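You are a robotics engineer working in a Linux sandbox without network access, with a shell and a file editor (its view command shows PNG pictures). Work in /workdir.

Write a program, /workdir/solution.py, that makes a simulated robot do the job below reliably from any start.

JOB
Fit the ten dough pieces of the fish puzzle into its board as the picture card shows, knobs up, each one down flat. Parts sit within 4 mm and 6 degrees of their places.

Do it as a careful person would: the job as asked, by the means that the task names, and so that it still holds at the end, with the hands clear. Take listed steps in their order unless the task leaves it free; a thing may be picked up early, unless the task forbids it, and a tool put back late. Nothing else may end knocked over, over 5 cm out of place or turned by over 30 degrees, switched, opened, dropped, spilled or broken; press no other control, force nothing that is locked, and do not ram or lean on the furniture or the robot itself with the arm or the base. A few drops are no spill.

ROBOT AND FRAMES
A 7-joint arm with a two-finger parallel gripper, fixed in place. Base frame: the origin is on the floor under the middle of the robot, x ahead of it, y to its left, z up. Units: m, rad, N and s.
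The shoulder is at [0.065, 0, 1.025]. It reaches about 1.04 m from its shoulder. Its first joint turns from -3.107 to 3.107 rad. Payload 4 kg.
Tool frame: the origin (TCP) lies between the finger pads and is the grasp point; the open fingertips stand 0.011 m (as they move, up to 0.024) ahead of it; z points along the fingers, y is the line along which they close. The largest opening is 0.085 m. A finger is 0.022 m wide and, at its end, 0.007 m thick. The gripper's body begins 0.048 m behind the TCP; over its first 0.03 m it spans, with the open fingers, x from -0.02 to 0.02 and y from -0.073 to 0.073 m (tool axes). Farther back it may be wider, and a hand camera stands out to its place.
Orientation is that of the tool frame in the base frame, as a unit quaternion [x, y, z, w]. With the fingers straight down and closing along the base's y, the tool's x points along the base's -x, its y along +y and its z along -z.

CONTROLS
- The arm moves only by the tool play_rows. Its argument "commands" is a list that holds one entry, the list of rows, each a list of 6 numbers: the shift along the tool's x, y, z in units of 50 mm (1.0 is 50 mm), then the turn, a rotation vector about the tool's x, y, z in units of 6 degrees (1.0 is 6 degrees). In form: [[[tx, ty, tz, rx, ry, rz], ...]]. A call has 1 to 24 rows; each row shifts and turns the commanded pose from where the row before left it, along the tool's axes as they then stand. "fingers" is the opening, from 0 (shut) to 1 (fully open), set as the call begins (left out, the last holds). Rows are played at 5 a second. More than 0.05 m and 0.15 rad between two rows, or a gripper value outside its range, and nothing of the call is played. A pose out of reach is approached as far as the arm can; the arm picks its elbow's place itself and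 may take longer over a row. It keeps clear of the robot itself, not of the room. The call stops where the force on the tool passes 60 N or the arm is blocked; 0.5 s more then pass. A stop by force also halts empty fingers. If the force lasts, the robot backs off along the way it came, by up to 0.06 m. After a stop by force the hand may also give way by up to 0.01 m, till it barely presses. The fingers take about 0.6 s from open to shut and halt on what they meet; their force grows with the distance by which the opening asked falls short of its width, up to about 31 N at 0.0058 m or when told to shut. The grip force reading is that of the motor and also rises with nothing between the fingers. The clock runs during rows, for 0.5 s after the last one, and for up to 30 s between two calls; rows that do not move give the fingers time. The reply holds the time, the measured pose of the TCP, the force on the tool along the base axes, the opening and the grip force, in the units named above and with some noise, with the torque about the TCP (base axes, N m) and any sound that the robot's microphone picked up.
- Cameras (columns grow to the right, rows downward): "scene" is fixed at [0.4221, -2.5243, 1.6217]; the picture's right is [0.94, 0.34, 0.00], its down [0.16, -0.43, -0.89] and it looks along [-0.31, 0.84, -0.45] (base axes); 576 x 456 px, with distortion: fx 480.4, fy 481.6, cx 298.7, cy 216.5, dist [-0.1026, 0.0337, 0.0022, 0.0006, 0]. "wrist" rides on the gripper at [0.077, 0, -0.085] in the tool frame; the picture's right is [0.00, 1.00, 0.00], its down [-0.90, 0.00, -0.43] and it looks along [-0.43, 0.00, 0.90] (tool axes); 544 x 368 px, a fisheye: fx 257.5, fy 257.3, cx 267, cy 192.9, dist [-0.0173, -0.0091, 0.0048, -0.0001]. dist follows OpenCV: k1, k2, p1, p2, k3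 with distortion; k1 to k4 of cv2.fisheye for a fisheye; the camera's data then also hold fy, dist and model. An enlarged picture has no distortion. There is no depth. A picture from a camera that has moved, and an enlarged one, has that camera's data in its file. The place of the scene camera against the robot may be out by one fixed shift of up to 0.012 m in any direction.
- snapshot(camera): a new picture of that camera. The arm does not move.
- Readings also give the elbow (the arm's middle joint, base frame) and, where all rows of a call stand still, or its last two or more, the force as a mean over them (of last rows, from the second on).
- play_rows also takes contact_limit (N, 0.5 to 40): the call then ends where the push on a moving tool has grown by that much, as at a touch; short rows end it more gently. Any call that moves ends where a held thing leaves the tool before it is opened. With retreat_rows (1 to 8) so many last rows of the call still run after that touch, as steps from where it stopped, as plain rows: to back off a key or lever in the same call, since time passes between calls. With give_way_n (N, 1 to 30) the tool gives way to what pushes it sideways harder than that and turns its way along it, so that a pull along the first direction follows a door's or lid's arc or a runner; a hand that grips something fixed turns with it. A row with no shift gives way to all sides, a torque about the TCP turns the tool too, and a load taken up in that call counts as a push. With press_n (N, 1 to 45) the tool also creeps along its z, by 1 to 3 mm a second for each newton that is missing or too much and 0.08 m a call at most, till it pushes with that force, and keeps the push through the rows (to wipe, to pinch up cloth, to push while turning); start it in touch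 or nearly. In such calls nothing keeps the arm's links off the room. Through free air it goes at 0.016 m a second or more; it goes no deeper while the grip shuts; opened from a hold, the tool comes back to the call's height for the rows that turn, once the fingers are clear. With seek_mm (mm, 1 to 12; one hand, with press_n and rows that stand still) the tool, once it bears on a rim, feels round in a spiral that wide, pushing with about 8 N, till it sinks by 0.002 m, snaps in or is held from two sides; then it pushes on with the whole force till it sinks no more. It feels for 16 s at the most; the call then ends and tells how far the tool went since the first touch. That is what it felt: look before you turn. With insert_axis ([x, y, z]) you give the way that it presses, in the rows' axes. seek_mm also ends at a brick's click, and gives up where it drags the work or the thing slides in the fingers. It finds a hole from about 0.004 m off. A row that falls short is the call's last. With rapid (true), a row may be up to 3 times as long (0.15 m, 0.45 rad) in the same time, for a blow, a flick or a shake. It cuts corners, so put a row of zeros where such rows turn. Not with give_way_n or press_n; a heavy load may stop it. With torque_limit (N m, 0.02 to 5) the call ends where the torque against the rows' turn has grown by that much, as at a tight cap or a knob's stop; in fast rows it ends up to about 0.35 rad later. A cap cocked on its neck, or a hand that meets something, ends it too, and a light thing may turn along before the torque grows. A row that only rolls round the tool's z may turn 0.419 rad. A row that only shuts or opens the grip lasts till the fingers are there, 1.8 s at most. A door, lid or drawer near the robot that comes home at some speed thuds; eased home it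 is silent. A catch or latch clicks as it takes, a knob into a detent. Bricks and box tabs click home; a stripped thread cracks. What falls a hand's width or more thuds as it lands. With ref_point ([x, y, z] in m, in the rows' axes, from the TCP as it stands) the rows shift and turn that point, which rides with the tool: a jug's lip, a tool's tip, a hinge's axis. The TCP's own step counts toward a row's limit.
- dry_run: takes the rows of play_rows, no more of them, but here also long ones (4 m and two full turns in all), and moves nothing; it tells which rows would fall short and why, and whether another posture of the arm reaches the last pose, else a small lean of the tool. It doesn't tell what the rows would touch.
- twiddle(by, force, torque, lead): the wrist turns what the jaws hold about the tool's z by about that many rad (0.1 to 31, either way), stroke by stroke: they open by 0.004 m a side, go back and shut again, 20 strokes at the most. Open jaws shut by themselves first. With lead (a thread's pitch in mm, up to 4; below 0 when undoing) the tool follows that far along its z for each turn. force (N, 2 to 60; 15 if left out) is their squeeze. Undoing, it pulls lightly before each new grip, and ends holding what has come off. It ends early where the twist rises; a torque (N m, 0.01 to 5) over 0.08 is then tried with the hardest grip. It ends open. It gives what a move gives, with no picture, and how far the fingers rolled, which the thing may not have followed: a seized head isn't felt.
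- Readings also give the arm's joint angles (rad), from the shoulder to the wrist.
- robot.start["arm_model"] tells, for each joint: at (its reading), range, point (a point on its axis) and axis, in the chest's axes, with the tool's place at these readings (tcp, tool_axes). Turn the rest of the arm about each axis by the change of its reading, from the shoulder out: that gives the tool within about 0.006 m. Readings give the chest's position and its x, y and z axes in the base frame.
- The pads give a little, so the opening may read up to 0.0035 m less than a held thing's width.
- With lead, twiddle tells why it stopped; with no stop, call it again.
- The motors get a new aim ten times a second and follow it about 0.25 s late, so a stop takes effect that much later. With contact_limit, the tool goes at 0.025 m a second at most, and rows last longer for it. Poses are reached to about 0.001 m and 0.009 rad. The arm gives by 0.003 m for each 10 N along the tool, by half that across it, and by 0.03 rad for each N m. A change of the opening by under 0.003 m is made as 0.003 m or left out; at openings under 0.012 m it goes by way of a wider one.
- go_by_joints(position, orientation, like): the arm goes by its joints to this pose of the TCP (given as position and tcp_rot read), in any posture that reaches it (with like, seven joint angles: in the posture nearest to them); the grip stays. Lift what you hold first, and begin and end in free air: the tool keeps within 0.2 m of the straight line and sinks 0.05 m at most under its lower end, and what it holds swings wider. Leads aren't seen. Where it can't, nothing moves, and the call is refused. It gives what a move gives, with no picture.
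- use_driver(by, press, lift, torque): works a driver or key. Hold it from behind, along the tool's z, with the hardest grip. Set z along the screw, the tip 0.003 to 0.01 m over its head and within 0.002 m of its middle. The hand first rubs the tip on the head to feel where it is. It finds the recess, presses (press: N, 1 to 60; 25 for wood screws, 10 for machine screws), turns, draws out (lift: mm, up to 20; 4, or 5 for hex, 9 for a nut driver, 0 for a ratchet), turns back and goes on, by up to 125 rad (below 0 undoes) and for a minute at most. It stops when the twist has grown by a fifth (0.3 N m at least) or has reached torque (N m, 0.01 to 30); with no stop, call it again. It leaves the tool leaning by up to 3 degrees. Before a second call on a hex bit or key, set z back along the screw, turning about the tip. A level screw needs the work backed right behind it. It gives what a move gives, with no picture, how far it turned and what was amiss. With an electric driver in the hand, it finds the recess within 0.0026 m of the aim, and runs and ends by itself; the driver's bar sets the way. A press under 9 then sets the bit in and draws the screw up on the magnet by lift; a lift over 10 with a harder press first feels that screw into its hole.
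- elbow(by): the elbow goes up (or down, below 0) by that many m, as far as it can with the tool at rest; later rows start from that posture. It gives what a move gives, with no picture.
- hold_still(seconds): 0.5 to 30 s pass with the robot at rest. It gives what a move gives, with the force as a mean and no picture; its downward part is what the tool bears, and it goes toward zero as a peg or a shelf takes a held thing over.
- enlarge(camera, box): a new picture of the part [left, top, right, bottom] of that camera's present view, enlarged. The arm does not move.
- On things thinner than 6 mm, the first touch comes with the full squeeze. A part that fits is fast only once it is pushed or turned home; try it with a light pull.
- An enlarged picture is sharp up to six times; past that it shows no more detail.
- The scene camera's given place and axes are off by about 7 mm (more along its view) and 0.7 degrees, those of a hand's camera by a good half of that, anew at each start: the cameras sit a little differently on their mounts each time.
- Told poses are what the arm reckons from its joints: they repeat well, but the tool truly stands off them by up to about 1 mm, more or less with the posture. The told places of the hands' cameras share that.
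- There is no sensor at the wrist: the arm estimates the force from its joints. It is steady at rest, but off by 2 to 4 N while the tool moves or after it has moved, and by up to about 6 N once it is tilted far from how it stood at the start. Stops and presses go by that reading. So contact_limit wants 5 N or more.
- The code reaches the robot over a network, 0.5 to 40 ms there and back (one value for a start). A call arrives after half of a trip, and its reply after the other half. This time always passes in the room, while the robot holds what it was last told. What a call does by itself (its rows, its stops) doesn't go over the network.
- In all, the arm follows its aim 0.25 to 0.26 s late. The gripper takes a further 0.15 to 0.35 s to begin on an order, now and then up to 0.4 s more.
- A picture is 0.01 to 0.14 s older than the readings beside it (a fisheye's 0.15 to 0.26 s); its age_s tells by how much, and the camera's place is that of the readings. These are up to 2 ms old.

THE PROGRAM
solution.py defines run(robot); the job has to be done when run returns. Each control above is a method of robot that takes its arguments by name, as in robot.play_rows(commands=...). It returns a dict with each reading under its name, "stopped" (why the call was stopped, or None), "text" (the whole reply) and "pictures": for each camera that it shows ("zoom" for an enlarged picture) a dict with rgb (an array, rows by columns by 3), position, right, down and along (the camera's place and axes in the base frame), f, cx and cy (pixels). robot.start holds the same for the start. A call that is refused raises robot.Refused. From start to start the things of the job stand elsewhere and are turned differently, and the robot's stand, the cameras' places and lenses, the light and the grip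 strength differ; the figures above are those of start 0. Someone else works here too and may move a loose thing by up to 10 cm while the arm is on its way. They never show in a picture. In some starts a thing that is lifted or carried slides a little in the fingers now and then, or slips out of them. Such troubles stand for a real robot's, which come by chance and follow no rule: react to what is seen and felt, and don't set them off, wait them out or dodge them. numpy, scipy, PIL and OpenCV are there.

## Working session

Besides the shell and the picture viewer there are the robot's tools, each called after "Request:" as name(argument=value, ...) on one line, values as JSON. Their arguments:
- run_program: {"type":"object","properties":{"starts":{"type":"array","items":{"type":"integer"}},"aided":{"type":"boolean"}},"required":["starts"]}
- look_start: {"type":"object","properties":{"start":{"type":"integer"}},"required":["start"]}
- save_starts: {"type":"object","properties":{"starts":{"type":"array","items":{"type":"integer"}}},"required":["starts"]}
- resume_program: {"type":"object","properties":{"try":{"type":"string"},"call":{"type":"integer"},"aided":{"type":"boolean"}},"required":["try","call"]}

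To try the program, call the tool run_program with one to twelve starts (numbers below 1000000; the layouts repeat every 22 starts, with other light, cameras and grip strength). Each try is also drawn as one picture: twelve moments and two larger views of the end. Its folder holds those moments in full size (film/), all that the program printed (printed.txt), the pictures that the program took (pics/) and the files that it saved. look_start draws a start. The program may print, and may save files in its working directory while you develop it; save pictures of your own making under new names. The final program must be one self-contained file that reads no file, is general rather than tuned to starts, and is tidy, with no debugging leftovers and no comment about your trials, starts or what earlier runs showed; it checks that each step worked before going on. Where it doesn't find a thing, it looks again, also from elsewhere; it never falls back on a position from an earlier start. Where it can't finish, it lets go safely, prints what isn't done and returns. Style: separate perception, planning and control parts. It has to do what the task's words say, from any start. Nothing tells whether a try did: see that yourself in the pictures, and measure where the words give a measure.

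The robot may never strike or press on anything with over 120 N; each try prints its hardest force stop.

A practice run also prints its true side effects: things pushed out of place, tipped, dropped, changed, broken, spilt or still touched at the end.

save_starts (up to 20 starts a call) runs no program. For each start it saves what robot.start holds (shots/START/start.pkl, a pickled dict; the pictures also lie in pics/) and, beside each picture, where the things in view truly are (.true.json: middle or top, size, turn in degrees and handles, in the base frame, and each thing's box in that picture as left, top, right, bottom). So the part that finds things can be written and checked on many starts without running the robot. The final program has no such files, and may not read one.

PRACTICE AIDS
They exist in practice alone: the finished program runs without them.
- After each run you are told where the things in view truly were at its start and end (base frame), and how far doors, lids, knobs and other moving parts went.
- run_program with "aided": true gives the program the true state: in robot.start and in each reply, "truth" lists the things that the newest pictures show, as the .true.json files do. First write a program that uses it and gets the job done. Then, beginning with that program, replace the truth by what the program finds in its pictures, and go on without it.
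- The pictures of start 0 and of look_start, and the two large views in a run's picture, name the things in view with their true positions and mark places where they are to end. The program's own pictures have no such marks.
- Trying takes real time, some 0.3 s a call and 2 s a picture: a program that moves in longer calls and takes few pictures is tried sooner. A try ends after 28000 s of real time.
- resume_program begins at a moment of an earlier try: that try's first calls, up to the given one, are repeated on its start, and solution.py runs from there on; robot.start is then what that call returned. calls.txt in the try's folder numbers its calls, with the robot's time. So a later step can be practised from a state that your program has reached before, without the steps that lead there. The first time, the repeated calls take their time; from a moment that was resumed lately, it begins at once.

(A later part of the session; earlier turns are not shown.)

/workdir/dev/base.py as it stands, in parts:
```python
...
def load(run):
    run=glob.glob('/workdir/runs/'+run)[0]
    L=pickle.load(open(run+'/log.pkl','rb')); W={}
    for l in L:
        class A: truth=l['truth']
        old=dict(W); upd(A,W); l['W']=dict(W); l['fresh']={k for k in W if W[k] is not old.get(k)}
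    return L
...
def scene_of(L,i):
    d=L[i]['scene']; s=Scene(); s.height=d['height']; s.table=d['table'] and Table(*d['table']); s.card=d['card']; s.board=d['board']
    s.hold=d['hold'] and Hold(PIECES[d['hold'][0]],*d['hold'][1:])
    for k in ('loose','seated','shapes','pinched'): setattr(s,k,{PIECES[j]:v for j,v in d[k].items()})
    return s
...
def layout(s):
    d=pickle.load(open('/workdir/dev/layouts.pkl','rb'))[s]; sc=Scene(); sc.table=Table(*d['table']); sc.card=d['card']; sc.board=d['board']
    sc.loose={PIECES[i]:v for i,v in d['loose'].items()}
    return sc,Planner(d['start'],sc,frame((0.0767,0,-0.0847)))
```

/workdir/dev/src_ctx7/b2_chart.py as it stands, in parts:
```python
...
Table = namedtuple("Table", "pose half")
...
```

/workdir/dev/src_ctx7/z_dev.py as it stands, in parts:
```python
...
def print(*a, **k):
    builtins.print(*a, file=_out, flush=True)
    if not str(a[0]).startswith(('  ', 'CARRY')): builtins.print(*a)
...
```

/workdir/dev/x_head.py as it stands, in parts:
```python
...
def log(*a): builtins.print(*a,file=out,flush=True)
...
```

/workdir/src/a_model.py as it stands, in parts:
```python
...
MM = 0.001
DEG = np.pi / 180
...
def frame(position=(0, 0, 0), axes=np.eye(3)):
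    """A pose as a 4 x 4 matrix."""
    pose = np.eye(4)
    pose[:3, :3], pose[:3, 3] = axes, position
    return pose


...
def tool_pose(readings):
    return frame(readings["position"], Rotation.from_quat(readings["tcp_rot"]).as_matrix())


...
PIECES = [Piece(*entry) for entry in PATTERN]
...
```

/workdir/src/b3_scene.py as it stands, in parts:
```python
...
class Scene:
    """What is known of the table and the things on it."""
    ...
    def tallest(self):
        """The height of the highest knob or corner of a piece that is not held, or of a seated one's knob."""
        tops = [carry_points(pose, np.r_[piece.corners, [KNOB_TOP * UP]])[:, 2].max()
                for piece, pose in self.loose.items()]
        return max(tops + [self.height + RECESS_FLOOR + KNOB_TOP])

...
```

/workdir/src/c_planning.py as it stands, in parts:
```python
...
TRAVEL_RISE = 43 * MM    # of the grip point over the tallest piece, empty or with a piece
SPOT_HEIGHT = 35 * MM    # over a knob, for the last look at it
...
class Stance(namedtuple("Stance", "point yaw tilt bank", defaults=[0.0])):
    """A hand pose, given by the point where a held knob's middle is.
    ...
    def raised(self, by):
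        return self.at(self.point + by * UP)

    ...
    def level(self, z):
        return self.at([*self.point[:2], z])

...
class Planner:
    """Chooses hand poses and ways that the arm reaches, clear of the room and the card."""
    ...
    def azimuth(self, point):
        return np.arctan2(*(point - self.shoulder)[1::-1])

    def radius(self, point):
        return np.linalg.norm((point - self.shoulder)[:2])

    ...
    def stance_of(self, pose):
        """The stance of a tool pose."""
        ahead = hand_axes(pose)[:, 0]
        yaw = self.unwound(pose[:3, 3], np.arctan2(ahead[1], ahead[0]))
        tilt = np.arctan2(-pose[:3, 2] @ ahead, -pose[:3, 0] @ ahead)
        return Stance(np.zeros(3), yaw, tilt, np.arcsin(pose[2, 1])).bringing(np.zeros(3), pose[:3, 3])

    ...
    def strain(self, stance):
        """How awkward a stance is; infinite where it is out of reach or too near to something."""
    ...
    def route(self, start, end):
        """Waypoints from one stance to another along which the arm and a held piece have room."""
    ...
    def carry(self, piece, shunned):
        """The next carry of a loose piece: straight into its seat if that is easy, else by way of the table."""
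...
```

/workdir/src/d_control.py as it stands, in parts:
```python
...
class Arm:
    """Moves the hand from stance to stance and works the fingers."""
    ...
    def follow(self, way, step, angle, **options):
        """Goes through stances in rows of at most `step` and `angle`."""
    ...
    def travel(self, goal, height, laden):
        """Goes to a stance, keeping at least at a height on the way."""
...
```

```bash
cd /workdir; cat src/c_planning.py
```

```text
# ======================================================================
# Planning
# ======================================================================

TRAVEL_RISE = 43 * MM    # of the grip point over the tallest piece, empty or with a piece
SPOT_HEIGHT = 35 * MM    # over a knob, for the last look at it
HOVER = 15.5 * MM        # of a piece over its seat, just clear of its neighbours


class Stance(namedtuple("Stance", "point yaw tilt bank", defaults=[0.0])):
    """A hand pose, given by the point where a held knob's middle is.

    The camera sits on the side opposite to `yaw`.  A positive `tilt` about the
    closing axis points the fingers toward the camera's side and leaves the pads upright.
    `bank` is the slope of the closing axis.
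    """

    def pose(self):
        ahead = np.array([np.cos(self.yaw), np.sin(self.yaw), 0])
        axes = turn(self.bank * ahead) @ np.c_[-ahead, np.cross(UP, ahead), -UP] @ turn([0, self.tilt, 0])
        # The lowest corner of the fingertips stays a fixed way under the knob's middle.
        across = -4 * MM * np.clip(self.tilt / (20 * DEG), -1, 1)
        corner = (FINGER_HALF_WIDTH - abs(across)) * abs(np.sin(self.tilt))
        depth = (9.5 * MM - corner) / np.cos(self.tilt)
        return frame(self.point - axes @ [across, 0, FINGERTIP - depth], axes)

    def at(self, point):
        return self._replace(point=np.array(point, float))

    def raised(self, by):
        return self.at(self.point + by * UP)

    def backed(self, by):
        return self.at(self.point - by * self.pose()[:3, 2])

    def level(self, z):
        return self.at([*self.point[:2], z])

    def toward(self, other, share):
        return Stance(*(a + share * (b - a) for a, b in zip(self, other)))

    def gap(self, other):
        """How far another stance is: distance and angle."""
        return np.linalg.norm(other.point - self.point), np.linalg.norm(np.subtract(other[1:], self[1:]))

    def bringing(self, local, target):
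        """The stance turned the same way that has a point of the tool frame at a target."""
        return self.at(self.point + target - carry_points(self.pose(), local))

    def moving(self, hold, goal):
        """The nearest stance that has a held piece at a level pose."""
        held = self.pose() @ hold.pose
        up = held[:3, 2] @ hand_axes(self.pose())
        tilt = self.tilt - np.arctan2(up[0], up[2])
        turned = Stance(self.point, self.yaw + wrap(yaw_of(goal) - yaw_of(held)), tilt)
        return turned.bringing(hold.pose[:3, 3], goal[:3, 3])


def best_seat(piece, shape, scene):
    """The pose in the board's frame that leaves a held piece the most room on all sides."""
    own = hull(piece.outline, carry_outline(shape, piece.outline))
    samples = np.concatenate([rim_samples(outline, 2 * MM, 4 * MM)[0] for outline in
                              (piece.outline, carry_outline(shape, piece.outline))])
    samples = samples[depth_in(own, samples) < 1.5 * MM]
    others = [carry_outline(scene.seated[other] @ scene.shapes[other] if other in scene.seated else other.place,
                            other.outline) for other in PIECES if other is not piece]

    def pose_at(x):
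        return nudged(piece.place, np.array([x[0], x[1], 0, 0, 0, x[2] / piece.radius]) * MM)

    def crowding(x):
        points = carry_outline(pose_at(x), samples)
        room = np.min([depth_in(RECESS, points)] + [-depth_in(other, points) for other in others], 0)
        return np.r_[np.exp(-room / MM), 0.2 * x]

    def slopes(x):
        return np.array([crowding(x + 0.01 * axis) - crowding(x - 0.01 * axis) for axis in np.eye(3)]).T / 0.02

    return pose_at(least_squares(crowding, np.zeros(3), slopes, bounds=(-1.5, 1.5), xtol=0.01, max_nfev=10).x)


def bulge(piece, shape, direction):
    """How far a piece of some shape stands out of its own outline when it is squashed along a direction."""
    squashed = carry_outline(shape + squash(direction, GRIP_SQUASH), piece.outline)
    return max(-depth_in(piece.outline, rim_samples(squashed, 2 * MM, 0.1 * piece.radius)[0]).min(), 0)


# One carry: its cost, the stances at both ends, and the pose on the table it ends at (None: the seat).
Carry = namedtuple("Carry", "cost start end stopover")


class Planner:
    """Chooses hand poses and ways that the arm reaches, clear of the room and the card."""

    TILTS = np.array([-10, 0, 8, 16, 24, 32, 40, 48, 55]) * DEG
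    YAWS = np.arange(0, 360, 10) * DEG
    SEAT_TILT = 33 * DEG     # beyond it the fingers would meet the neighbours' knobs
    BANK = 38 * DEG          # beyond it the knuckles would

    def __init__(self, start, scene, camera_in_tool):
        model = start["arm_model"]
        points = np.array(model["point"])
        self.shoulder = points[1] + start["chest position"]
        self.upper_arm = np.linalg.norm(points[3] - points[1])
        self.forearm = np.linalg.norm(points[5] - points[3])
        self.hand = np.linalg.norm(model["tcp"] - points[5])
        self.scene = scene
        self.eye = camera_in_tool[:3, 3]

    # ---- the arm's reach ----

    def azimuth(self, point):
        return np.arctan2(*(point - self.shoulder)[1::-1])

    def radius(self, point):
        return np.linalg.norm((point - self.shoulder)[:2])

    def around(self, azimuth, radius, z):
        return np.r_[self.shoulder[:2] + radius * np.array([np.cos(azimuth), np.sin(azimuth)]), z]

    def unwound(self, point, yaw):
        """The same direction, counted so that the last joint stays inside its range."""
        middle = self.azimuth(point) - np.pi
        return middle + wrap(yaw - middle)

    def facing(self, point, turned=0.0, tilt=0.0):
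        """A stance with the camera on the far side, or turned away from that by an angle."""
        return Stance(np.array(point, float), self.azimuth(point) - np.pi + turned, tilt)

    def stance_of(self, pose):
        """The stance of a tool pose."""
        ahead = hand_axes(pose)[:, 0]
        yaw = self.unwound(pose[:3, 3], np.arctan2(ahead[1], ahead[0]))
        tilt = np.arctan2(-pose[:3, 2] @ ahead, -pose[:3, 0] @ ahead)
        return Stance(np.zeros(3), yaw, tilt, np.arcsin(pose[2, 1])).bringing(np.zeros(3), pose[:3, 3])

    def raised_elbow(self, pose):
        """The wrist and the highest place of the elbow for a tool pose."""
        wrist = pose[:3, 3] - self.hand * pose[:3, 2]
        span = np.linalg.norm(wrist - self.shoulder)
        along = (wrist - self.shoulder) / span
        foot = (span ** 2 + self.upper_arm ** 2 - self.forearm ** 2) / (2 * span)
        rise = np.sqrt(max(self.upper_arm ** 2 - foot ** 2, 0))
        return wrist, self.shoulder + foot * along + rise * unit(UP - along[2] * along)

    def card_room(self, points):
        """How far points are from the card and the space behind it."""
        if self.scene.card is None:
            return np.ones(len(points))
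        x, y, z = carry_points(np.linalg.inv(self.scene.card), points).T
        before = z * np.sin(CARD_LEAN) - y * np.cos(CARD_LEAN)
        return np.max([abs(x) - CARD_HALF_WIDTH, z - CARD_HEIGHT, before], 0)

    def clearance(self, pose):
        """The least room between the hand and the card or what may stand beside and behind the table."""
        centres, table = carry_points(pose, HAND[:, :3]), self.scene.table
        room = self.card_room(centres)
        if table is not None:
            x, y, _ = carry_points(np.linalg.inv(table.pose), centres).T
            room = np.minimum(room, np.minimum(table.half[0] - abs(x), table.half[1] - y) + 15 * MM)
        return (room - HAND[:, 3]).min()

    def strain(self, stance):
        """How awkward a stance is; infinite where it is out of reach or too near to something."""
        pose = stance.pose()
        wrist, elbow = self.raised_elbow(pose)
        spare = self.upper_arm + self.forearm - np.linalg.norm(wrist - self.shoulder)
        if not 0.014 < spare < 0.44:
            return np.inf
        forearm, fingers = unit(wrist - elbow), pose[:3, 2]
        bend = np.arccos(forearm @ fingers)
        hinge = unit(np.cross(fingers, forearm))
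        roll = np.arctan2(-np.cross(hinge, pose[:3, 1]) @ fingers, hinge @ pose[:3, 1])
        plain_roll = np.pi + stance.yaw - self.azimuth(wrist)
        roll = abs(plain_roll + wrap(roll - plain_roll))
        room = self.clearance(pose)
        if roll > 2.75 or not 0.25 < bend < 1.9 or room < 0:
            return np.inf
        excess = np.array([(0.06 - spare) / 0.03, (roll - 2.0) / 0.5, (bend - 1.6) / 0.3,
                           (0.65 - bend) / 0.15, (0.04 - room) / 0.02])
        return (np.maximum(excess, 0) ** 2).sum()

    # ---- ways ----

    def home(self):
        """A stance high over the table, and joint angles near to the arm's usual posture there."""
        azimuth = self.azimuth(self.scene.table.pose[:3, 3]) if self.scene.table else 0.0
        return self.facing(self.around(azimuth, 0.45, TABLE_HEIGHT + 0.32)), (azimuth, 0.5, 0, 1.3, 0, 1.4, 0)

    def hubs(self, start, end):
        """Stances by way of which the hand may go from one stance to another."""
        middle = (start.point + end.point) / 2
        centre = middle if self.scene.table is None else self.scene.table.pose[:3, 3]
        height = max(start.point[2], end.point[2]) + 0.025
        points = [np.r_[stance.point[:2], height] for stance in (start, end)]
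        points += [self.around(self.azimuth(near), radius, height)
                   for near in (centre, middle) for radius in (0.42, 0.56, 0.72)]
        yaws = [start.yaw, end.yaw] + [self.facing(centre, turned * DEG).yaw for turned in (-70, 70)]
        tilts = [start.tilt, start.tilt - 16 * DEG] if self.scene.hold else [start.tilt, end.tilt, 0.0]
        hubs = [Stance(point, yaw, tilt) for point in points for yaw in yaws for tilt in tilts]
        return [hub for hub in hubs if np.isfinite(self.strain(hub))]

    def route(self, start, end):
        """Waypoints from one stance to another along which the arm and a held piece have room."""
        allowed = max([cost for cost in map(self.strain, (start, end)) if np.isfinite(cost)], default=0)
        tightest = min(self.clearance(start.pose()), self.clearance(end.pose()), 0.02)
        needed = min(*self.card_room(np.array([start.point, end.point])), 0.07 if self.scene.hold else 0.04)

        def length(first, second):
            return np.dot((3, 0.2), first.gap(second))

        def toll(first, second):
            shares = np.linspace(0, 1, int(length(first, second) / 0.08) + 4)[1:-1]
            stances = [first.toward(second, share) for share in shares]
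            worst = min(max(map(self.strain, stances)) - allowed, 30)
            short = max(tightest - min(self.clearance(stance.pose()) for stance in stances),
                        needed - self.card_room(np.array([stance.point for stance in stances])).min())
            return max(worst, 0) + 2000 * max(short - 2 * MM, 0)

        # A best-first search; a leg's toll is worked out only once its turn has come.
        stops = [start, end, *self.hubs(start, end)]
        queue, reached = [(0.0, 0.0, True, [0])], set()
        while True:
            rank, cost, tolled, way = heappop(queue)
            if way[-1] in reached:
                continue
            here = stops[way[-1]]
            if not tolled:
                extra = toll(stops[way[-2]], here)
                heappush(queue, (rank + extra, cost + extra, True, way))
            elif here is end:
                if cost > 6: print("   ROUTE cost", round(cost, 1), len(way) - 1)  #D
                return [stops[number] for number in way[1:]]
            else:
                reached.add(way[-1])
                for number, stop in enumerate(stops):
                    further = cost + length(here, stop) + 0.4
                    heappush(queue, (further + length(stop, end), further, False, way + [number]))

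    # ---- looking ----

    def eased(self, stance):
        """The stance, or one nearer to the robot if it is awkward."""
        inward = -unit((stance.point - self.shoulder) * (1, 1, 0))
        return min((stance.at(stance.point + by * inward) for by in np.arange(0, 0.2, 0.01)),
                   key=lambda trial: self.strain(trial) + 30 * np.linalg.norm(trial.point - stance.point))

    def overviews(self, centre):
        """Stances from which the whole table is seen, the most useful ones first."""
        places = ((0, 0.52, 0.37, 0, 23), (-20, 0.5, 0.27, 0, 23), (0, 0.45, 0.32, 0, 0), (15, 0.5, 0.27, 0, 23),
                  (0, 0.42, 0.22, 90, 10), (0, 0.42, 0.22, -90, 10), (0, 0.65, 0.36, 0, 35))
        return [self.eased(self.facing(self.around(self.azimuth(centre) + aside * DEG, radius, TABLE_HEIGHT + rise),
                                       turned * DEG, tilt * DEG))
                for aside, radius, rise, turned, tilt in places]

    def calibration_stances(self):
        """Stances over the board that differ in turn, tilt and height."""
        ways = ((0, 24, 0.16), (-90, 0, 0.14), (-90, 24, 0.2), (0, 0, 0.12), (90, 0, 0.2), (90, 24, 0.14))
        for turned, tilt, rise in ways:
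            yield self.eased(self.facing(self.scene.board[:3, 3] + rise * UP, turned * DEG, tilt * DEG))

    def lookout(self, point, distance, like, slant=0.0, aside=0.0):
        """A stance whose camera sees a point past the fingers, at a slant from above.

        If it can be, it is turned by `aside`, either way, from another stance.
        """
        sight = self.eye + distance * np.array([-np.sin(12 * DEG), 0, np.cos(12 * DEG)])
        wanted = 12 * DEG + slant
        trials = [Stance(point, self.unwound(point, like.yaw + by), tilt).bringing(sight, point)
                  for by in np.arange(0, 360, 20) * DEG for tilt in wanted + np.array([0, -10, 10, 20, 35]) * DEG]
        return min(trials, key=lambda trial: self.strain(trial) + ((trial.tilt - wanted) / (8 * DEG)) ** 2
                   + (0.5 + aside) * (abs(trial.yaw - like.yaw) - aside) ** 2)

    # ---- carrying ----

    def grip_costs(self, pose, yaws):
        """The cost of working at a piece's pose for each yaw (rows) and tilt (columns)."""
        point = knob_of(pose)
        costs = np.array([[self.strain(Stance(point, self.unwound(point, yaw), tilt))
                           for tilt in self.TILTS] for yaw in yaws])
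        sideways = pose[1, 2] * np.cos(yaws) - pose[0, 2] * np.sin(yaws)
        return costs + ((self.TILTS - 18 * DEG) / (25 * DEG)) ** 2 + (sideways[:, None] / (5 * DEG)) ** 2

    def transfer(self, source, goal, costs, stopover=None):
        """The best carry from one pose to another, given the costs of the grips at the first."""
        start, end = knob_of(source), knob_of(goal)
        turned = self.YAWS + yaw_of(goal) - yaw_of(source)
        turning = self.unwound(end, turned) - self.unwound(start, self.YAWS)
        costs = costs + self.grip_costs(goal, turned) + 0.1 * turning[:, None] ** 2
        row, column = np.unravel_index(costs.argmin(), costs.shape)
        return Carry(costs[row, column], Stance(start, self.unwound(start, self.YAWS[row]), self.TILTS[column]),
                     Stance(end, self.unwound(end, turned[row]), self.TILTS[column]), stopover)

    def closing_lines(self, pose):
        """The line along which the fingers close for each yaw, in the frame of a piece at a pose."""
        yaws = self.YAWS - yaw_of(pose)
        return np.c_[-np.sin(yaws), np.cos(yaws), np.zeros(len(yaws))]

    def pick_costs(self, piece, source):
        """Like the grip costs; a grip that would deepen a dent costs more."""
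        widths = np.array([self.scene.width(piece, line) for line in self.closing_lines(source)])
        return self.grip_costs(source, self.YAWS) + (widths.max() - widths[:, None]) / 0.08

    def seating(self, piece, source, shunned=()):
        """The best carry of a piece into its seat.  Closing lines that are `shunned` cost more."""
        lines = self.closing_lines(source)
        bulges = np.array([bulge(piece, self.scene.shapes[piece], line) for line in lines])
        extra = (bulges ** 2 - bulges.min() ** 2) / (0.6 * MM) ** 2
        extra += sum(1.5 * (abs(lines @ line) > 0.95) for line in shunned)
        costs = self.pick_costs(piece, source) + extra[:, None]
        costs[:, self.TILTS > self.SEAT_TILT] = np.inf
        return self.transfer(source, self.scene.board @ piece.place, costs)

    def free_spot(self, piece, near):
        """A bare place on the table, easy to reach and near a point, where a piece can be laid down."""
        scene = self.scene
        x, y = np.meshgrid(*(np.arange(-half, half, 0.02) + 0.1 for half in scene.table.half))
        local = np.c_[x.ravel(), y.ravel()]
        spots = at_height(carry_outline(scene.table.pose, local), scene.height)
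        rooms = [(scene.table.half - abs(local)).min(1) - 0.02, self.card_room(spots) - 0.02,
                 [scene.board_gap(spot) for spot in spots]]
        rooms += [np.linalg.norm(spots - pose[:3, 3], axis=1) - other.radius
                  for other, pose in scene.loose.items() if other is not piece]
        short = np.maximum(piece.radius + 0.02 - np.min(rooms, 0), 0)
        awkward = np.array([self.radius(spot) - 0.5 for spot in spots])
        costs = (short / 0.005) ** 2 + (awkward / 0.06) ** 2 + 4 * np.linalg.norm(spots - near, axis=1)
        return spots[costs.argmin()]

    def laying_down(self, piece, source):
        """The best carry of a piece to a free spot, from which it is then easy to seat."""
        spot = self.free_spot(piece, source[:3, 3])
        costs = self.pick_costs(piece, source)
        options = []
        for yaw in np.arange(0, 360, 60) * DEG:
            goal = flat(*spot, yaw_of(self.scene.board) + yaw)
            carry = self.transfer(source, goal, costs, goal)
            if np.isfinite(carry.cost):
                options.append(carry._replace(cost=carry.cost + min(self.seating(piece, goal).cost, 50)))
        return min(options, key=lambda carry: carry.cost, default=None)

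    def setting_down(self, stance):
        """A stance near the present one and a pose on the table for the piece that is held."""
        spot = self.free_spot(self.scene.hold.piece, stance.point)
        goals = [flat(*spot, yaw) for yaw in self.YAWS]
        ends = [stance.moving(self.scene.hold, goal) for goal in goals]
        ends = [end._replace(yaw=self.unwound(spot, end.yaw)) for end in ends]
        return min(zip(ends, goals), key=lambda pair: self.strain(pair[0]) + 0.3 * (pair[0].yaw - stance.yaw) ** 2)

    def edge_grip(self, piece, source):
        """The best way to take a tipped piece by both faces, at its raised edge.

        Between the two stances the open fingers swing it up about its lowest corner, into line with the pads.
        """
        outline = carry_outline(self.scene.shapes[piece], piece.outline)
        normals = edge_normals(outline)
        pivot = min(carry_points(source, piece.corners), key=lambda corner: corner[2])
        options = []
        for closing, tilt, most in product((source[:3, 2], -source[:3, 2]), self.TILTS, np.linspace(0, self.BANK, 5)):
            yaw = self.unwound(pivot, np.arctan2(-closing[0], closing[1]))
            slope = np.arcsin(closing[2])
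            bank = np.clip(slope, -most, most)
            outward = unit(-Stance(pivot, yaw, tilt, slope).pose()[:3, 2] @ source[:3, :2])
            edge = 1 / (normals @ outward / (normals * outline).sum(1)).max()
            point = np.r_[max(edge - 3 * MM, 19 * MM) * outward, PIECE_TOP / 2]
            swing = turn((bank - slope) * np.array([np.cos(yaw), np.sin(yaw), 0]))
            swung = frame(pivot, swing) @ frame(-pivot) @ source
            start, end = (Stance(carry_points(pose, point), yaw, tilt, bank) for pose in (source, swung))
            cost = self.strain(start) + (tilt / (15 * DEG)) ** 2 + ((bank - slope) / (12 * DEG)) ** 2
            options.append(Carry(cost, start, end, swung))
        return min(options, key=lambda carry: carry.cost)

    def tipping_back(self, stance):
        """A stance near the present one that stands a piece held by its faces on the table, leaning knob up."""
        piece, pose, shape = self.scene.hold
        spot = self.free_spot(piece, stance.point)
        ends = [Stance(spot, self.unwound(spot, yaw), stance.tilt, np.sign(pose[1, 2]) * self.BANK)
                .bringing(pose[:3, 3], spot) for yaw in self.YAWS]
        lowest = carry_points(ends[0].pose() @ pose @ shape, piece.corners)[:, 2].min()
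        return min((end.raised(self.scene.height + MM - lowest) for end in ends),
                   key=lambda end: self.strain(end) + 0.3 * (end.yaw - stance.yaw) ** 2)

    def carry(self, piece, shunned):
        """The next carry of a loose piece: straight into its seat if that is easy, else by way of the table."""
        source = self.scene.loose[piece]
        if tipped(source):
            carry = self.edge_grip(piece, source)
            return carry if np.isfinite(carry.cost) else None
        options = [self.seating(piece, source, shunned)] if self.scene.on_table(piece) else []
        if not options or options[0].cost > 9:
            detour = self.laying_down(piece, source)
            options += [detour._replace(cost=detour.cost + 5)] if detour else []
        best = min(options, key=lambda carry: carry.cost, default=None)
        return best if best and np.isfinite(best.cost) else None
```

```bash
cd /workdir; sed -n 195,262p runs/051_start23/calls.txt | cut -c1-200 | head -30; cat src/z_dev.py; python - <<'E'
import pickle
L=pickle.load(open('runs/051_start23/log.pkl','rb'))
print(type(L), len(L), (L.keys() if isinstance(L,dict) else type(L[0])))
E
```

```text
195 206.6 s go_by_joints
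196 207.5 s play_rows
197 207.5 s enlarge
198 216.2 s play_rows
199 216.9 s play_rows
200 217.8 s play_rows
201 218.5 s play_rows
202 219.4 s play_rows
203 222.0 s play_rows
204 222.9 s play_rows
205 223.6 s play_rows
206 224.5 s play_rows
207 227.1 s play_rows
208 228.0 s play_rows
209 228.7 s play_rows
210 229.6 s play_rows
211 232.1 s play_rows
212 233.0 s play_rows
213 233.7 s play_rows
214 234.6 s play_rows
215 237.2 s play_rows
216 238.1 s play_rows
217 238.8 s play_rows
218 239.7 s play_rows
219 242.3 s play_rows
220 243.2 s play_rows
221 243.9 s play_rows
222 244.8 s play_rows
223 247.4 s play_rows
224 248.3 s play_rows


import pickle, builtins, time, traceback
K = np.array([1e3, 1e3, 1e3, 57.3, 57.3, 57.3])
np.set_printoptions(precision=3, suppress=True, linewidth=200, legacy='1.25')
def show(s): return f"{np.round(s.fit.params*np.r_[K,100],2)} {s.fit.support:.2f} {s.fit.length}+{s.fit.extra}"
_LOG = []
_out = open('out.txt', 'w')
def print(*a, **k):
    builtins.print(*a, file=_out, flush=True)
    if not str(a[0]).startswith(('  ', 'CARRY')): builtins.print(*a)
class Proxy:
    def __init__(s, robot): s.r = robot; s.start = robot.start; s.Refused = robot.Refused; s.n = 0; s.last = robot.start
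    def __getattr__(s, name):
        def call(**kw):
            r = getattr(s.r, name)(**kw); s.n += 1
            if name in ('snapshot', 'enlarge'):
                sc = s.job.scene; ix = PIECES.index
                pic = dict(r['pictures']['wrist' if name == 'snapshot' else 'zoom']); pic['rgb'] = cv2.imencode('.png', pic['rgb'])[1]
                _LOG.append(dict(n=s.n, pic=pic, truth=r.get('truth'), grip=s.last['grip_width'], gf=s.last['grip_force'], tool=tool_pose(s.last), gains=s.job.camera.gains, mount=s.job.camera.mount,
                    tag=[f.name for f in traceback.extract_stack() if f.name not in ('call', 'close', 'wide', 'look', 'look_down')][-1],
                    scene=dict(height=sc.height, table=sc.table and tuple(sc.table), card=sc.card, board=sc.board, hold=sc.hold and (ix(sc.hold.piece), *sc.hold[1:]),
                               **{k: {ix(p): v for p, v in getattr(sc, k).items()} for k in ('loose', 'seated', 'shapes', 'pinched')})))
                print('  pic', len(_LOG) - 1, _LOG[-1]['tag'], 'call', s.n, 't', s.last['t'])
            else: s.last = r
            return r
        return call
def run(robot):
    p = Proxy(robot); p.job = Job(p); t = time.time()
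    try: p.job.run()
    finally:
        pickle.dump(_LOG, open('log.pkl', 'wb')); sc = p.job.scene
        builtins.print('calls', p.n, 'pics', len(_LOG), 'real %.0f' % (time.time() - t), 'attempts', list(p.job.attempts.values()))
        if sc.seated: builtins.print('worst offset', np.round(np.max([q.offset(v) for q, v in sc.seated.items()], 0) * [1e3, 57.3], 2))
<class 'list'> 154 <class 'dict'>
```

```bash
cd /workdir; ls runs/051_start23 runs/051_start23/film | head -40; cat dev/base.py; cat dev/xb.sh dev/build.sh; grep -n "travel" runs/051_start23/out.txt | sed -n 20,40p | cut -c1-160
```

```text
runs/051_start23:
calls.txt
film
film.png
log.pkl
out.txt
pics
printed.txt
solution.py

runs/051_start23/film:
00_0s.png
01_35s.png
02_62s.png
03_100s.png
04_124s.png
05_173s.png
06_216s.png
07_306s.png
08_385s.png
09_530s.png
10_619s.png
11_717s.png
import sys,time,glob,pickle; sys.path.insert(0,'/workdir')
import numpy as np
K=np.array([1e3,1e3,1e3,57.3,57.3,57.3])
for f in ('src/a_model.py','src/b1_view.py','src/b2_chart.py','src/b3_scene.py','src/c_planning.py'): exec(open('/workdir/'+f).read())
_h=open('/workdir/dev/x_head.py').read(); exec(_h[_h.index('def truth_pose'):])
np.set_printoptions(precision=2,suppress=True,linewidth=190,legacy='1.25')
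def show(s): return f"{np.round(s.fit.params*np.r_[K,100],2)} {s.fit.support:.2f} {s.fit.length}+{s.fit.extra}"
def load(run):
    run=glob.glob('/workdir/runs/'+run)[0]
    L=pickle.load(open(run+'/log.pkl','rb')); W={}
    for l in L:
        class A: truth=l['truth']
        old=dict(W); upd(A,W); l['W']=dict(W); l['fresh']={k for k in W if W[k] is not old.get(k)}
    return L
def view_of(L,i):
    l=L[i]; p=dict(l['pic']); p['rgb']=cv2.imdecode(p['rgb'],1)
    return View(p,l['gains'],l['mount'],l['tool'],l['grip'])
def scene_of(L,i):
    d=L[i]['scene']; s=Scene(); s.height=d['height']; s.table=d['table'] and Table(*d['table']); s.card=d['card']; s.board=d['board']
    s.hold=d['hold'] and Hold(PIECES[d['hold'][0]],*d['hold'][1:])
    for k in ('loose','seated','shapes','pinched'): setattr(s,k,{PIECES[j]:v for j,v in d[k].items()})
    return s
def image(v,k=1): return cv2.resize(np.uint8(np.clip(v.rgb*1.2,0,255)),None,fx=k,fy=k)
def save(name,ims,cols=3):
    h=max(i.shape[0] for i in ims); w=max(i.shape[1] for i in ims); rows=-(-len(ims)//cols); o=np.zeros((rows*h,min(cols,len(ims))*w,3),np.uint8)
    for n,i in enumerate(ims): o[n//cols*h:n//cols*h+i.shape[0],n%cols*w:n%cols*w+i.shape[1]]=i
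    cv2.imwrite(name,o[...,::-1])
def draw(v,rim,pose,solids=(),board=None,im=None,k=1):
    if im is None: im=image(v,k)
    P=carry_points(pose,rim.silhouette(carry_points(np.linalg.inv(pose),v.eye))[0]); h=v.hidden(P,solids)
    if board is not None: h|=v.sunken(P,board)
    for q,hh in zip(v.pixels(P),h):
        if abs(q).max()<5000: cv2.circle(im,tuple(np.int32((q*k+(k-1)/2)*16)),14,(255,0,255) if hh else (0,255,255),-1,cv2.LINE_AA,4)
    return im
def edges(v,rim,colour,pose,obscured,reach=1,im=None,k=1):
    """yellow: expected silhouette, green: agreeing edges, red: others"""
    if im is None: im=image(v,k)
    P=carry_points(pose,rim.silhouette(carry_points(np.linalg.inv(pose),v.eye))[0]); out=rim.silhouette(carry_points(np.linalg.inv(pose),v.eye))[1]@np.linalg.inv(pose[:3,:3])
    h=obscured(v,P+0.8*MM*out); t=Trace(v,Feature(rim,colour,obscured),pose,reach*MM)
    def dot(q,c):
        if abs(q).max()<5000: cv2.circle(im,tuple(np.int32((q*k+(k-1)/2)*16)),20,c,-1,cv2.LINE_AA,4)
    for q,hh in zip(v.pixels(P),h):
        if not hh: dot(q,(0,0,0))
    if len(t.edges):
        for q,m,tol in zip(t.edges,t.misses(pose),t.tolerance): dot(q,(0,255,255) if abs(m)<1.8*tol else (255,0,255))
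    return im
def piece_edges(S,v,piece,pose,shape,**k):
    sol=S.solids(v,but=piece)+[knob_solid(pose)]
    return edges(v,piece.rim,piece.colour,pose@shape,lambda v,p:v.hidden(p,sol)|v.sunken(p,S.board),**k)
def board_edges(S,v,pose,**k):
    sol=S.solids(v); return edges(v,BOARD_RIM,'wood',pose,lambda v,p:v.hidden(p,sol),**k)

def cases_of(runs,word):
    for r in runs:
      for d in sorted(glob.glob('/workdir/runs/'+r)):
        L=load(d.split('/')[-1]); seen=set()
        for t in open(d+'/out.txt').read().split('\n'):
            w=t.split()
            if w and w[0]=='pic': i=int(w[1])
            if w and w[0]==word and i not in seen: seen.add(i); yield d.split('/')[-1],L,i,t

def layout(s):
    d=pickle.load(open('/workdir/dev/layouts.pkl','rb'))[s]; sc=Scene(); sc.table=Table(*d['table']); sc.card=d['card']; sc.board=d['board']
    sc.loose={PIECES[i]:v for i,v in d['loose'].items()}
    return sc,Planner(d['start'],sc,frame((0.0767,0,-0.0847)))
#!/bin/bash
cd /workdir; cat src/a_model.py src/b1_view.py src/b2_chart.py src/b3_scene.py src/c_planning.py src/d_control.py dev/x_head.py $1 > solution.py; python -m py_compile solution.py
#!/bin/bash
cd /workdir
if [ "$1" = final ]; then
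  cat src/a_model.py src/b1_view.py src/b2_chart.py src/b3_scene.py src/c_planning.py src/d_control.py | grep -v '#D$' > solution.py
else
  cat src/a_model.py src/b1_view.py src/b2_chart.py src/b3_scene.py src/c_planning.py src/d_control.py src/z_dev.py > solution.py
fi
python -m py_compile solution.py && wc -l solution.py
144:   travel 2 [ 0.1 -0.5 -0.4  0.2 -0.3  0.1] sag 0.007 [1.168, 0.785, -0.319, 1.569, 0.283, 0.696, 0.159]
152:   travel 1 [ 0.6  0.5 -1.3 -0.   0.1  0. ] sag 0.034 [0.384, 1.011, -0.667, 1.134, 0.45, 1.175, 1.532]
170:   travel 1 [-0.3 -0.  -0.4  0.2  0.3  0.1] sag 0.037 [0.284, 1.073, -0.696, 1.007, 0.412, 1.269, 1.689]
201:   travel 3 [ 0.1  0.3 -0.   0.1 -0.1 -0.1] sag 0.011 [0.41, 0.66, -0.394, 1.881, 0.164, 0.689, 1.754]
209:   travel 1 [-0.1  0.3 -0.2  0.1 -0.1 -0.3] sag 0.009 [1.171, 0.817, 0.398, 1.403, -0.255, 0.871, -0.567]
230:   travel 1 [ 0.5  0.3  0.4  0.   0.2 -0.3] sag 0.010 [1.325, 0.728, 0.435, 1.618, -0.204, 0.712, -0.679]
235:   travel 2 [-0.6 -0.1 -0.3  0.1 -0.2 -0.2] sag 0.050 [0.927, 0.799, 0.909, 1.864, -0.634, 0.899, -1.649]
243:   travel 1 [-1.8 -0.3 -0.1 -0.3 -0.3  0.3] sag 0.003 [0.885, 0.993, 0.155, 0.965, 0.017, 1.201, -1.655]
261:   travel 1 [ 0.4 -0.6 -0.7 -0.2 -0.3  0.1] sag 0.003 [0.998, 1.035, 0.164, 0.881, 0.073, 1.272, -1.791]
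266:   travel 3 [-0.8  0.9  1.4  0.   0.1 -0.1] sag 0.071 [0.183, 0.846, -0.997, 2.004, 0.637, 0.714, 1.115]
276:   travel 1 [-1.2 -0.1  0.2  0.1 -0.1 -0.2] sag 0.002 [0.604, 0.389, -0.183, 1.881, -0.164, 0.934, 1.937]
281:   travel 2 [-0.3 -1.1 -0.2 -0.1  0.1  0.2] sag 0.005 [0.644, 0.599, -0.258, 2.023, -0.229, 0.604, 1.951]
289:   travel 1 [ 0.7 -0.5  0.3  0.2 -0.1 -0.2] sag 0.009 [1.159, 0.836, 0.386, 1.389, -0.508, 0.73, 0.515]
307:   travel 1 [ 0.8 -0.7  1.  -0.1  0.2  0.3] sag 0.007 [1.148, 0.761, 0.367, 1.52, -0.449, 0.735, 0.527]
312:   travel 2 [-0.8  1.4 -1.2  0.3 -0.1  0. ] sag 0.006 [1.546, 0.63, 0.393, 1.908, -0.374, 0.668, 0.12]
322:   travel 1 [-0.2 -0.1  0.3  0.1  0.1  0.2] sag 0.000 [1.077, 0.298, 0.113, 2.016, -0.271, 0.686, 0.909]
327:   travel 2 [-0.1 -0.7 -0.3  0.2 -0.  -0.2] sag 0.004 [1.407, 0.639, 0.288, 1.855, -0.271, 0.684, 0.082]
335:   travel 1 [ 0.3 -0.5 -0.6 -0.4  0.2 -0.1] sag 0.002 [0.785, 0.934, -0.089, 1.093, 0.082, 1.124, 1.531]
366:   travel 1 [ 0.6 -0.6  0.   0.1 -0.2  0.1] sag 0.009 [0.522, 0.981, -0.262, 1.033, 0.012, 1.175, 1.731]
371:   travel 2 [-0.1 -0.1  0.7 -0.   0.2 -0.2] sag 0.009 [0.445, 0.791, 0.346, 1.531, -0.356, 0.742, 0.208]
379:   travel 1 [-1.9  0.1 -1.7 -0.4  0.   0. ] sag 0.019 [1.133, 1.124, 0.593, 0.764, -0.405, 1.311, -1.15]
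```

```bash
cd /workdir; cat > /tmp/a.py <<'E'
exec(open('dev/base.py').read())
L=load('051_start23'); S=scene_of(L,47); _,P=layout(1); P.scene=S
st=P.stance_of(L[47]['tool']); piece=[p for p in PIECES if p.name=='red belly fin'][0]
c=P.carry(piece,[]); 
def d(s): return (np.round(s.point,3), round(s.yaw/DEG), round(s.tilt/DEG), 'strain %.1f'%P.strain(s), 'az %.0f'%(P.azimuth(s.point)/DEG), 'r %.2f'%P.radius(s.point))
print(d(st)); print(d(c.start), d(c.end))
h=S.tallest()+TRAVEL_RISE
goal=c.start.raised(SPOT_HEIGHT); above=goal.level(max(goal.point[2],h))
for w in P.route(st,above): print(d(w))
print(P.shoulder)
pickle.dump((st,c.start),open('/tmp/st.pkl','wb')) if 0 else None
E
python /tmp/a.py; cat dev/x_head.py | head -40
```

```text
(array([0.55, 0.37, 0.81]), -36, 12, 'strain 0.0', 'az 38', 'r 0.61')
(array([0.1 , 0.48, 0.76]), -160, 24, 'strain 0.1', 'az 85', 'r 0.49') (array([0.4 , 0.43, 0.77]), -61, 24, 'strain 0.0', 'az 52', 'r 0.55')
(array([0.35, 0.48, 0.84]), -160, 12, 'strain 0.0', 'az 59', 'r 0.56')
(array([0.1 , 0.48, 0.81]), -160, 24, 'strain 0.0', 'az 85', 'r 0.49')
[ 0.06 -0.    1.02]

import pickle, builtins
K = np.array([1e3, 1e3, 1e3, 57.3, 57.3, 57.3])
np.set_printoptions(precision=3, suppress=True, linewidth=200, legacy='1.25')
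def show(s): return f"{np.round(s.fit.params*np.r_[K,100],2)} {s.fit.support:.2f} {s.fit.length}"
def print(*a,**k): pass
out=open('out.txt','w')
def log(*a): builtins.print(*a,file=out,flush=True)
def truth_pose(t,piece=None):
    T=flat(*t['centre'][:2],t['foot_top_z'][0],t['yaw']*DEG)
    if piece is not None: T=T@flat(*-(piece.outline.min(0)+piece.outline.max(0))/2,0,0)
    return T
SIZES=np.array([[0.062,0.093],[0.056,0.058],[0.056,0.064],[0.056,0.062],[0.056,0.064],[0.047,0.09],[0.05,0.055],[0.044,0.06],[0.066,0.042],[0.054,0.042]])
def upd(A,W):
    for t in A.truth or []:
        if t['name']=='puzzle board': W['board']=truth_pose(t)
        if t['name']=='puzzle piece':
            k=min(range(10),key=lambda i:abs(SIZES[i]-t['size'][:2]).sum()); c=[i for i in range(10) if abs(SIZES[i]-t['size'][:2]).sum()<0.0005]
            if len(c)>1:
                if all(i in W for i in c): k=min(c,key=lambda i:np.linalg.norm(W[i][:2,3]-t['centre'][:2]))
                else: k=[i for i in c if i not in W][0]
            W[k]=truth_pose(t,PIECES[k]); W[k,'t']=t
```

View /workdir/runs/051_start23/film/06_216s.png

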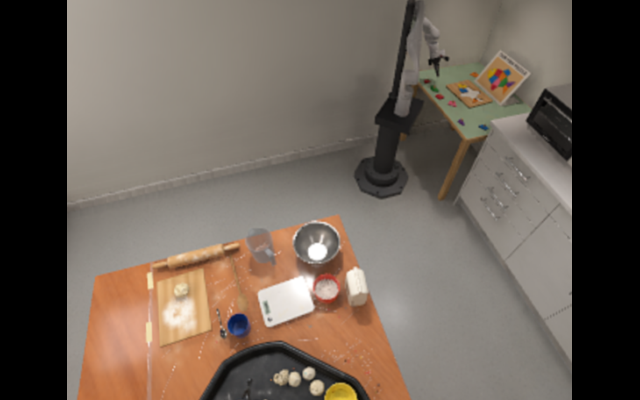

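```bash
cd /workdir; cat > dev/e31.py <<'E'

def run(robot):
    import builtins
    L=pickle.load(open('/workdir/runs/051_start23/log.pkl','rb')) if 0 else None
    class R:
        Refused=robot.Refused
        def __getattr__(s,n): return getattr(robot,n)
    r=robot.play_rows(commands=[[[0]*6]*2])
    P=Planner.__new__(Planner); P.shoulder=np.array([0.065,0,1.025])
    robot.start.update(r)
    arm=Arm(robot,P)
    builtins.print(r['joint angles'], r['elbow'])
    way=[Stance(np.array([0.35,0.48,0.84]),-160*DEG,12*DEG),Stance(np.array([0.105,0.485,0.81]),-160*DEG,24*DEG)]
    real=arm.command
    def cmd(control,**k):
        if 'commands' in k:
            try: builtins.print('DRY', robot.dry_run(commands=k['commands'])['text'][:600])
            except Exception as e: builtins.print('dry failed',e)
        real(control,**k); builtins.print(arm.readings['text'][:900])
    arm.command=cmd
    try: arm.follow(way,35*MM,7*DEG)
    except Setback as e: builtins.print(e)
E
bash dev/xb.sh dev/e31.py
```

```text
(no output)
```

Request:
resume_program(try="051_start23", call=197, aided=true)

```text
start 23: the program ran to its end; ended at 217 s after 5 calls; force stops 0; side effects: none; picture: runs/057_start23/film.png
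truly, at the start (base frame, m): puzzle board middle [0.439, 0.487, 0.738], turned -40.0 degrees; puzzle piece middle [0.577, 0.261, 0.747], turned 6.0 degrees; puzzle piece middle [0.248, 0.331, 0.747], turned 46.0 degrees; puzzle piece middle [0.665, 0.349, 0.747], turned 70.0 degrees; puzzle piece middle [0.43, 0.788, 0.747], turned 71.0 degrees; puzzle piece middle [0.353, 0.295, 0.747], turned 100.0 degrees; puzzle piece middle [0.184, 0.41, 0.747], turned -125.0 degrees; puzzle piece middle [0.467, 0.114, 0.747], turned -101.0 degrees; puzzle piece middle [0.155, 0.551, 0.747], turned -84.0 degrees; puzzle piece middle [0.614, 0.137, 0.747], turned -8.0 degrees; puzzle piece middle [0.105, 0.485, 0.747], turned -139.0 degrees
truly, at the end (base frame, m): puzzle board middle [0.439, 0.487, 0.738], turned -40.0 degrees; puzzle piece middle [0.368, 0.548, 0.755], turned -40.0 degrees; puzzle piece middle [0.248, 0.331, 0.747], turned 46.0 degrees; puzzle piece middle [0.389, 0.495, 0.755], turned -41.0 degrees; puzzle piece middle [0.43, 0.788, 0.747], turned 71.0 degrees; puzzle piece middle [0.353, 0.295, 0.747], turned 100.0 degrees; puzzle piece middle [0.184, 0.41, 0.747], turned -125.0 degrees; puzzle piece middle [0.467, 0.114, 0.747], turned -101.0 degrees; puzzle piece middle [0.494, 0.404, 0.755], turned -42.0 degrees; puzzle piece middle [0.614, 0.137, 0.747], turned -8.0 degrees; puzzle piece middle [0.105, 0.485, 0.747], turned -139.0 degrees
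[0.51, 0.974, -0.101, 1.021, -0.12, 1.229, 1.986] [0.366, 0.1649, 1.2621]
DRY every row is in reach
t: 214.4
position: [0.1645, 0.4828, 0.8331]
tcp_rot: [0.968, 0.172, 0.18, -0.031]
force: [-0.3, 0.8, 0.6]
torque: [-0.04, 0.04, -0.06]
grip_width: 0.0227
grip_force: 0.1
joint angles: [2.011, 0.702, 0.67, 1.852, -0.145, 0.552, -1.03]
elbow: [-0.051, 0.2509, 1.344]
joints allow a turn about the tool's z of: [0.0, -5.236]
chest position: [-0.0001, 0.0002, 1.0248]
chest axes: [[1.0, 0.0, 0.0], [0.0, 1.0, 0.0], [0.0, 0.0, 1.0]]
DRY every row is in reach
t: 217.0
position: [0.1019, 0.4844, 0.8258]
tcp_rot: [0.964, 0.166, 0.207, -0.036]
force: [0.8, 1.7, 0.5]
torque: [-0.07, 0.15, -0.04]
grip_width: 0.0227
grip_force: 0.1
joint angles: [1.841, 0.658, 0.147, 1.833, 0.557, 0.649, -1.831]
elbow: [-0.004, 0.25, 1.3571]
joints allow a turn about the tool's z of: [0.0, -5.411]
chest position: [-0.0001, 0.0002, 1.0248]
chest axes: [[1.0, 0.0, 0.0], [0.0, 1.0, 0.0], [0.0, 0.0, 1.0]]
```

```bash
cd /workdir; cat > /tmp/a.py <<'E'
exec(open('dev/base.py').read())
import base64
L=load('051_start23'); 
d=L[47]['scene']
st=pickle.load(open('dev/layouts.pkl','rb'))[1]['start']
print([ (np.round(r,2)) for r in st['arm_model']['range']])
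open('/tmp/blob.py','w').write('BLOB=%r\n'%base64.b64encode(pickle.dumps((d,{k:st[k] for k in ('arm_model','chest position')}))))
E
python /tmp/a.py; cat /tmp/blob.py > dev/e31.py; cat >> dev/e31.py <<'E'

def run(robot):
    import builtins, base64
    d,st=pickle.loads(base64.b64decode(BLOB))
    s=Scene(); s.height=d['height']; s.table=d['table'] and Table(*d['table']); s.card=d['card']; s.board=d['board']
    for k in ('loose','seated','shapes','pinched'): setattr(s,k,{PIECES[j]:v for j,v in d[k].items()})
    r=robot.play_rows(commands=[[[0]*6]*2])
    P=Planner(st,s,frame((0.0767,0,-0.0847)))
    robot.start.update(r)
    arm=Arm(robot,P)
    piece=[p for p in PIECES if p.name=='red belly fin'][0]
    c=P.carry(piece,[])
    real=arm.command
    def cmd(control,**k):
        if 'commands' in k:
            try: builtins.print('DRY', len(k['commands'][0]), robot.dry_run(commands=k['commands'])['text'][:600])
            except Exception as e: builtins.print('dry failed',e)
        real(control,**k); builtins.print([l for l in arm.readings['text'].split('\n') if not l.startswith(('chest','force','torque','grip'))])
    arm.command=cmd
    route=P.route
    def rt(a,b):
        w=route(a,b); builtins.print('ROUTE',[(np.round(s.point,3), round(s.yaw/DEG), round(s.tilt/DEG)) for s in [a]+w]); return w
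    P.route=rt
    for _ in range(2):
        try: arm.travel(c.start.raised(SPOT_HEIGHT),s.tallest()+TRAVEL_RISE,False)
        except Setback as e: builtins.print(e)
E
bash dev/xb.sh dev/e31.py
```

```text
[array([-3.05,  3.05]), array([-2.2,  2.2]), array([-3.05,  3.05]), array([0.03, 2.53]), array([-3.05,  3.05]), array([-2.04,  2.04]), array([-3.05,  3.05])]
```

Request:
resume_program(try="051_start23", call=197, aided=true)

```text
start 23: the program ran to its end; ended at 223 s after 15 calls; force stops 0; side effects: none; picture: runs/058_start23/film.png
truly, at the start (base frame, m): puzzle board middle [0.439, 0.487, 0.738], turned -40.0 degrees; puzzle piece middle [0.577, 0.261, 0.747], turned 6.0 degrees; puzzle piece middle [0.248, 0.331, 0.747], turned 46.0 degrees; puzzle piece middle [0.665, 0.349, 0.747], turned 70.0 degrees; puzzle piece middle [0.43, 0.788, 0.747], turned 71.0 degrees; puzzle piece middle [0.353, 0.295, 0.747], turned 100.0 degrees; puzzle piece middle [0.184, 0.41, 0.747], turned -125.0 degrees; puzzle piece middle [0.467, 0.114, 0.747], turned -101.0 degrees; puzzle piece middle [0.155, 0.551, 0.747], turned -84.0 degrees; puzzle piece middle [0.614, 0.137, 0.747], turned -8.0 degrees; puzzle piece middle [0.105, 0.485, 0.747], turned -139.0 degrees
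truly, at the end (base frame, m): puzzle board middle [0.439, 0.487, 0.738], turned -40.0 degrees; puzzle piece middle [0.368, 0.548, 0.755], turned -40.0 degrees; puzzle piece middle [0.248, 0.331, 0.747], turned 46.0 degrees; puzzle piece middle [0.389, 0.495, 0.755], turned -41.0 degrees; puzzle piece middle [0.43, 0.788, 0.747], turned 71.0 degrees; puzzle piece middle [0.353, 0.295, 0.747], turned 100.0 degrees; puzzle piece middle [0.184, 0.41, 0.747], turned -125.0 degrees; puzzle piece middle [0.467, 0.114, 0.747], turned -101.0 degrees; puzzle piece middle [0.494, 0.404, 0.755], turned -42.0 degrees; puzzle piece middle [0.614, 0.137, 0.747], turned -8.0 degrees; puzzle piece middle [0.105, 0.485, 0.747], turned -139.0 degrees
ROUTE [(array([0.545, 0.373, 0.815]), -36, 12), (array([0.354, 0.477, 0.84 ]), -160, 12), (array([0.104, 0.482, 0.815]), -160, 24)]
DRY 24 every row is in reach
['t: 215.6', 'position: [0.165, 0.4801, 0.8377]', 'tcp_rot: [0.968, 0.167, 0.183, -0.031]', 'joint angles: [1.824, 0.632, 0.372, 1.847, 0.244, 0.569, -1.391]', 'elbow: [0.0029, 0.244, 1.3632]', "joints allow a turn about the tool's z of: [0.0, -5.236]"]
DRY 3 every row is in reach
['t: 217.6', 'position: [0.1014, 0.4814, 0.8098]', 'tcp_rot: [0.963, 0.17, 0.206, -0.036]', 'joint angles: [1.831, 0.684, 0.131, 1.854, 0.6, 0.613, -1.881]', 'elbow: [-0.003, 0.2591, 1.3499]', "joints allow a turn about the tool's z of: [1.047, -5.411]"]
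['t: 218.3', 'position: [0.1015, 0.4816, 0.8094]', 'tcp_rot: [0.963, 0.169, 0.205, -0.037]', 'joint angles: [1.829, 0.684, 0.129, 1.854, 0.6, 0.611, -1.881]', 'elbow: [-0.003, 0.2591, 1.3499]']
DRY 2 every row is in reach
['t: 219.3', 'position: [0.1015, 0.4816, 0.8095]', 'tcp_rot: [0.963, 0.169, 0.205, -0.037]', 'mean force: [-0.87, 2.4, -0.09]', 'joint angles: [1.829, 0.684, 0.129, 1.854, 0.6, 0.611, -1.881]', 'elbow: [-0.003, 0.2591, 1.3499]', "joints allow a turn about the tool's z of: [1.047, -5.411]"]
DRY 2 every row is in reach
['t: 220.2', 'position: [0.1004, 0.4806, 0.8323]', 'tcp_rot: [0.963, 0.17, 0.205, -0.037]', 'joint angles: [1.82, 0.637, 0.112, 1.843, 0.579, 0.665, -1.847]', 'elbow: [0.003, 0.2441, 1.3631]', "joints allow a turn about the tool's z of: [0.0, -5.411]"]
ROUTE [(array([0.104, 0.482, 0.815]), -160, 24), (array([0.104, 0.482, 0.815]), -160, 24)]
DRY 2 every row is in reach
['t: 221.2', 'position: [0.1009, 0.4815, 0.81]', 'tcp_rot: [0.963, 0.169, 0.205, -0.036]', 'joint angles: [1.833, 0.684, 0.131, 1.854, 0.597, 0.613, -1.88]', 'elbow: [-0.0039, 0.2591, 1.3499]', "joints allow a turn about the tool's z of: [1.222, -5.411]"]
['t: 221.9', 'position: [0.101, 0.4815, 0.8105]', 'tcp_rot: [0.963, 0.169, 0.205, -0.037]', 'joint angles: [1.833, 0.682, 0.131, 1.855, 0.597, 0.613, -1.88]', 'elbow: [-0.0029, 0.258, 1.3511]']
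DRY 2 every row is in reach
['t: 222.8', 'position: [0.101, 0.4815, 0.8104]', 'tcp_rot: [0.963, 0.169, 0.205, -0.037]', 'mean force: [-0.58, 1.99, 1.47]', 'joint angles: [1.833, 0.682, 0.131, 1.855, 0.597, 0.613, -1.88]', 'elbow: [-0.003, 0.2592, 1.3512]', "joints allow a turn about the tool's z of: [1.047, -5.411]"]
```

```bash
cd /workdir; cat > dev/e32.py <<'E'

def run(robot):
    import builtins
    def short(r): return [l for l in r['text'].split('\n') if not l.startswith(('chest','force','torque','grip'))]
    builtins.print(short(robot.start))
    T=tool_pose(robot.start)
    for name,d in (('down',(0,0,-0.02)),):
        row=list(np.array(d)@T[:3,:3]/0.05)+[0,0,0]
        builtins.print(name, robot.dry_run(commands=[[row]])['text'][:500])
        builtins.print(short(robot.play_rows(commands=[[row]])))
E
bash dev/xb.sh dev/e32.py
```

```text
(no output)
```

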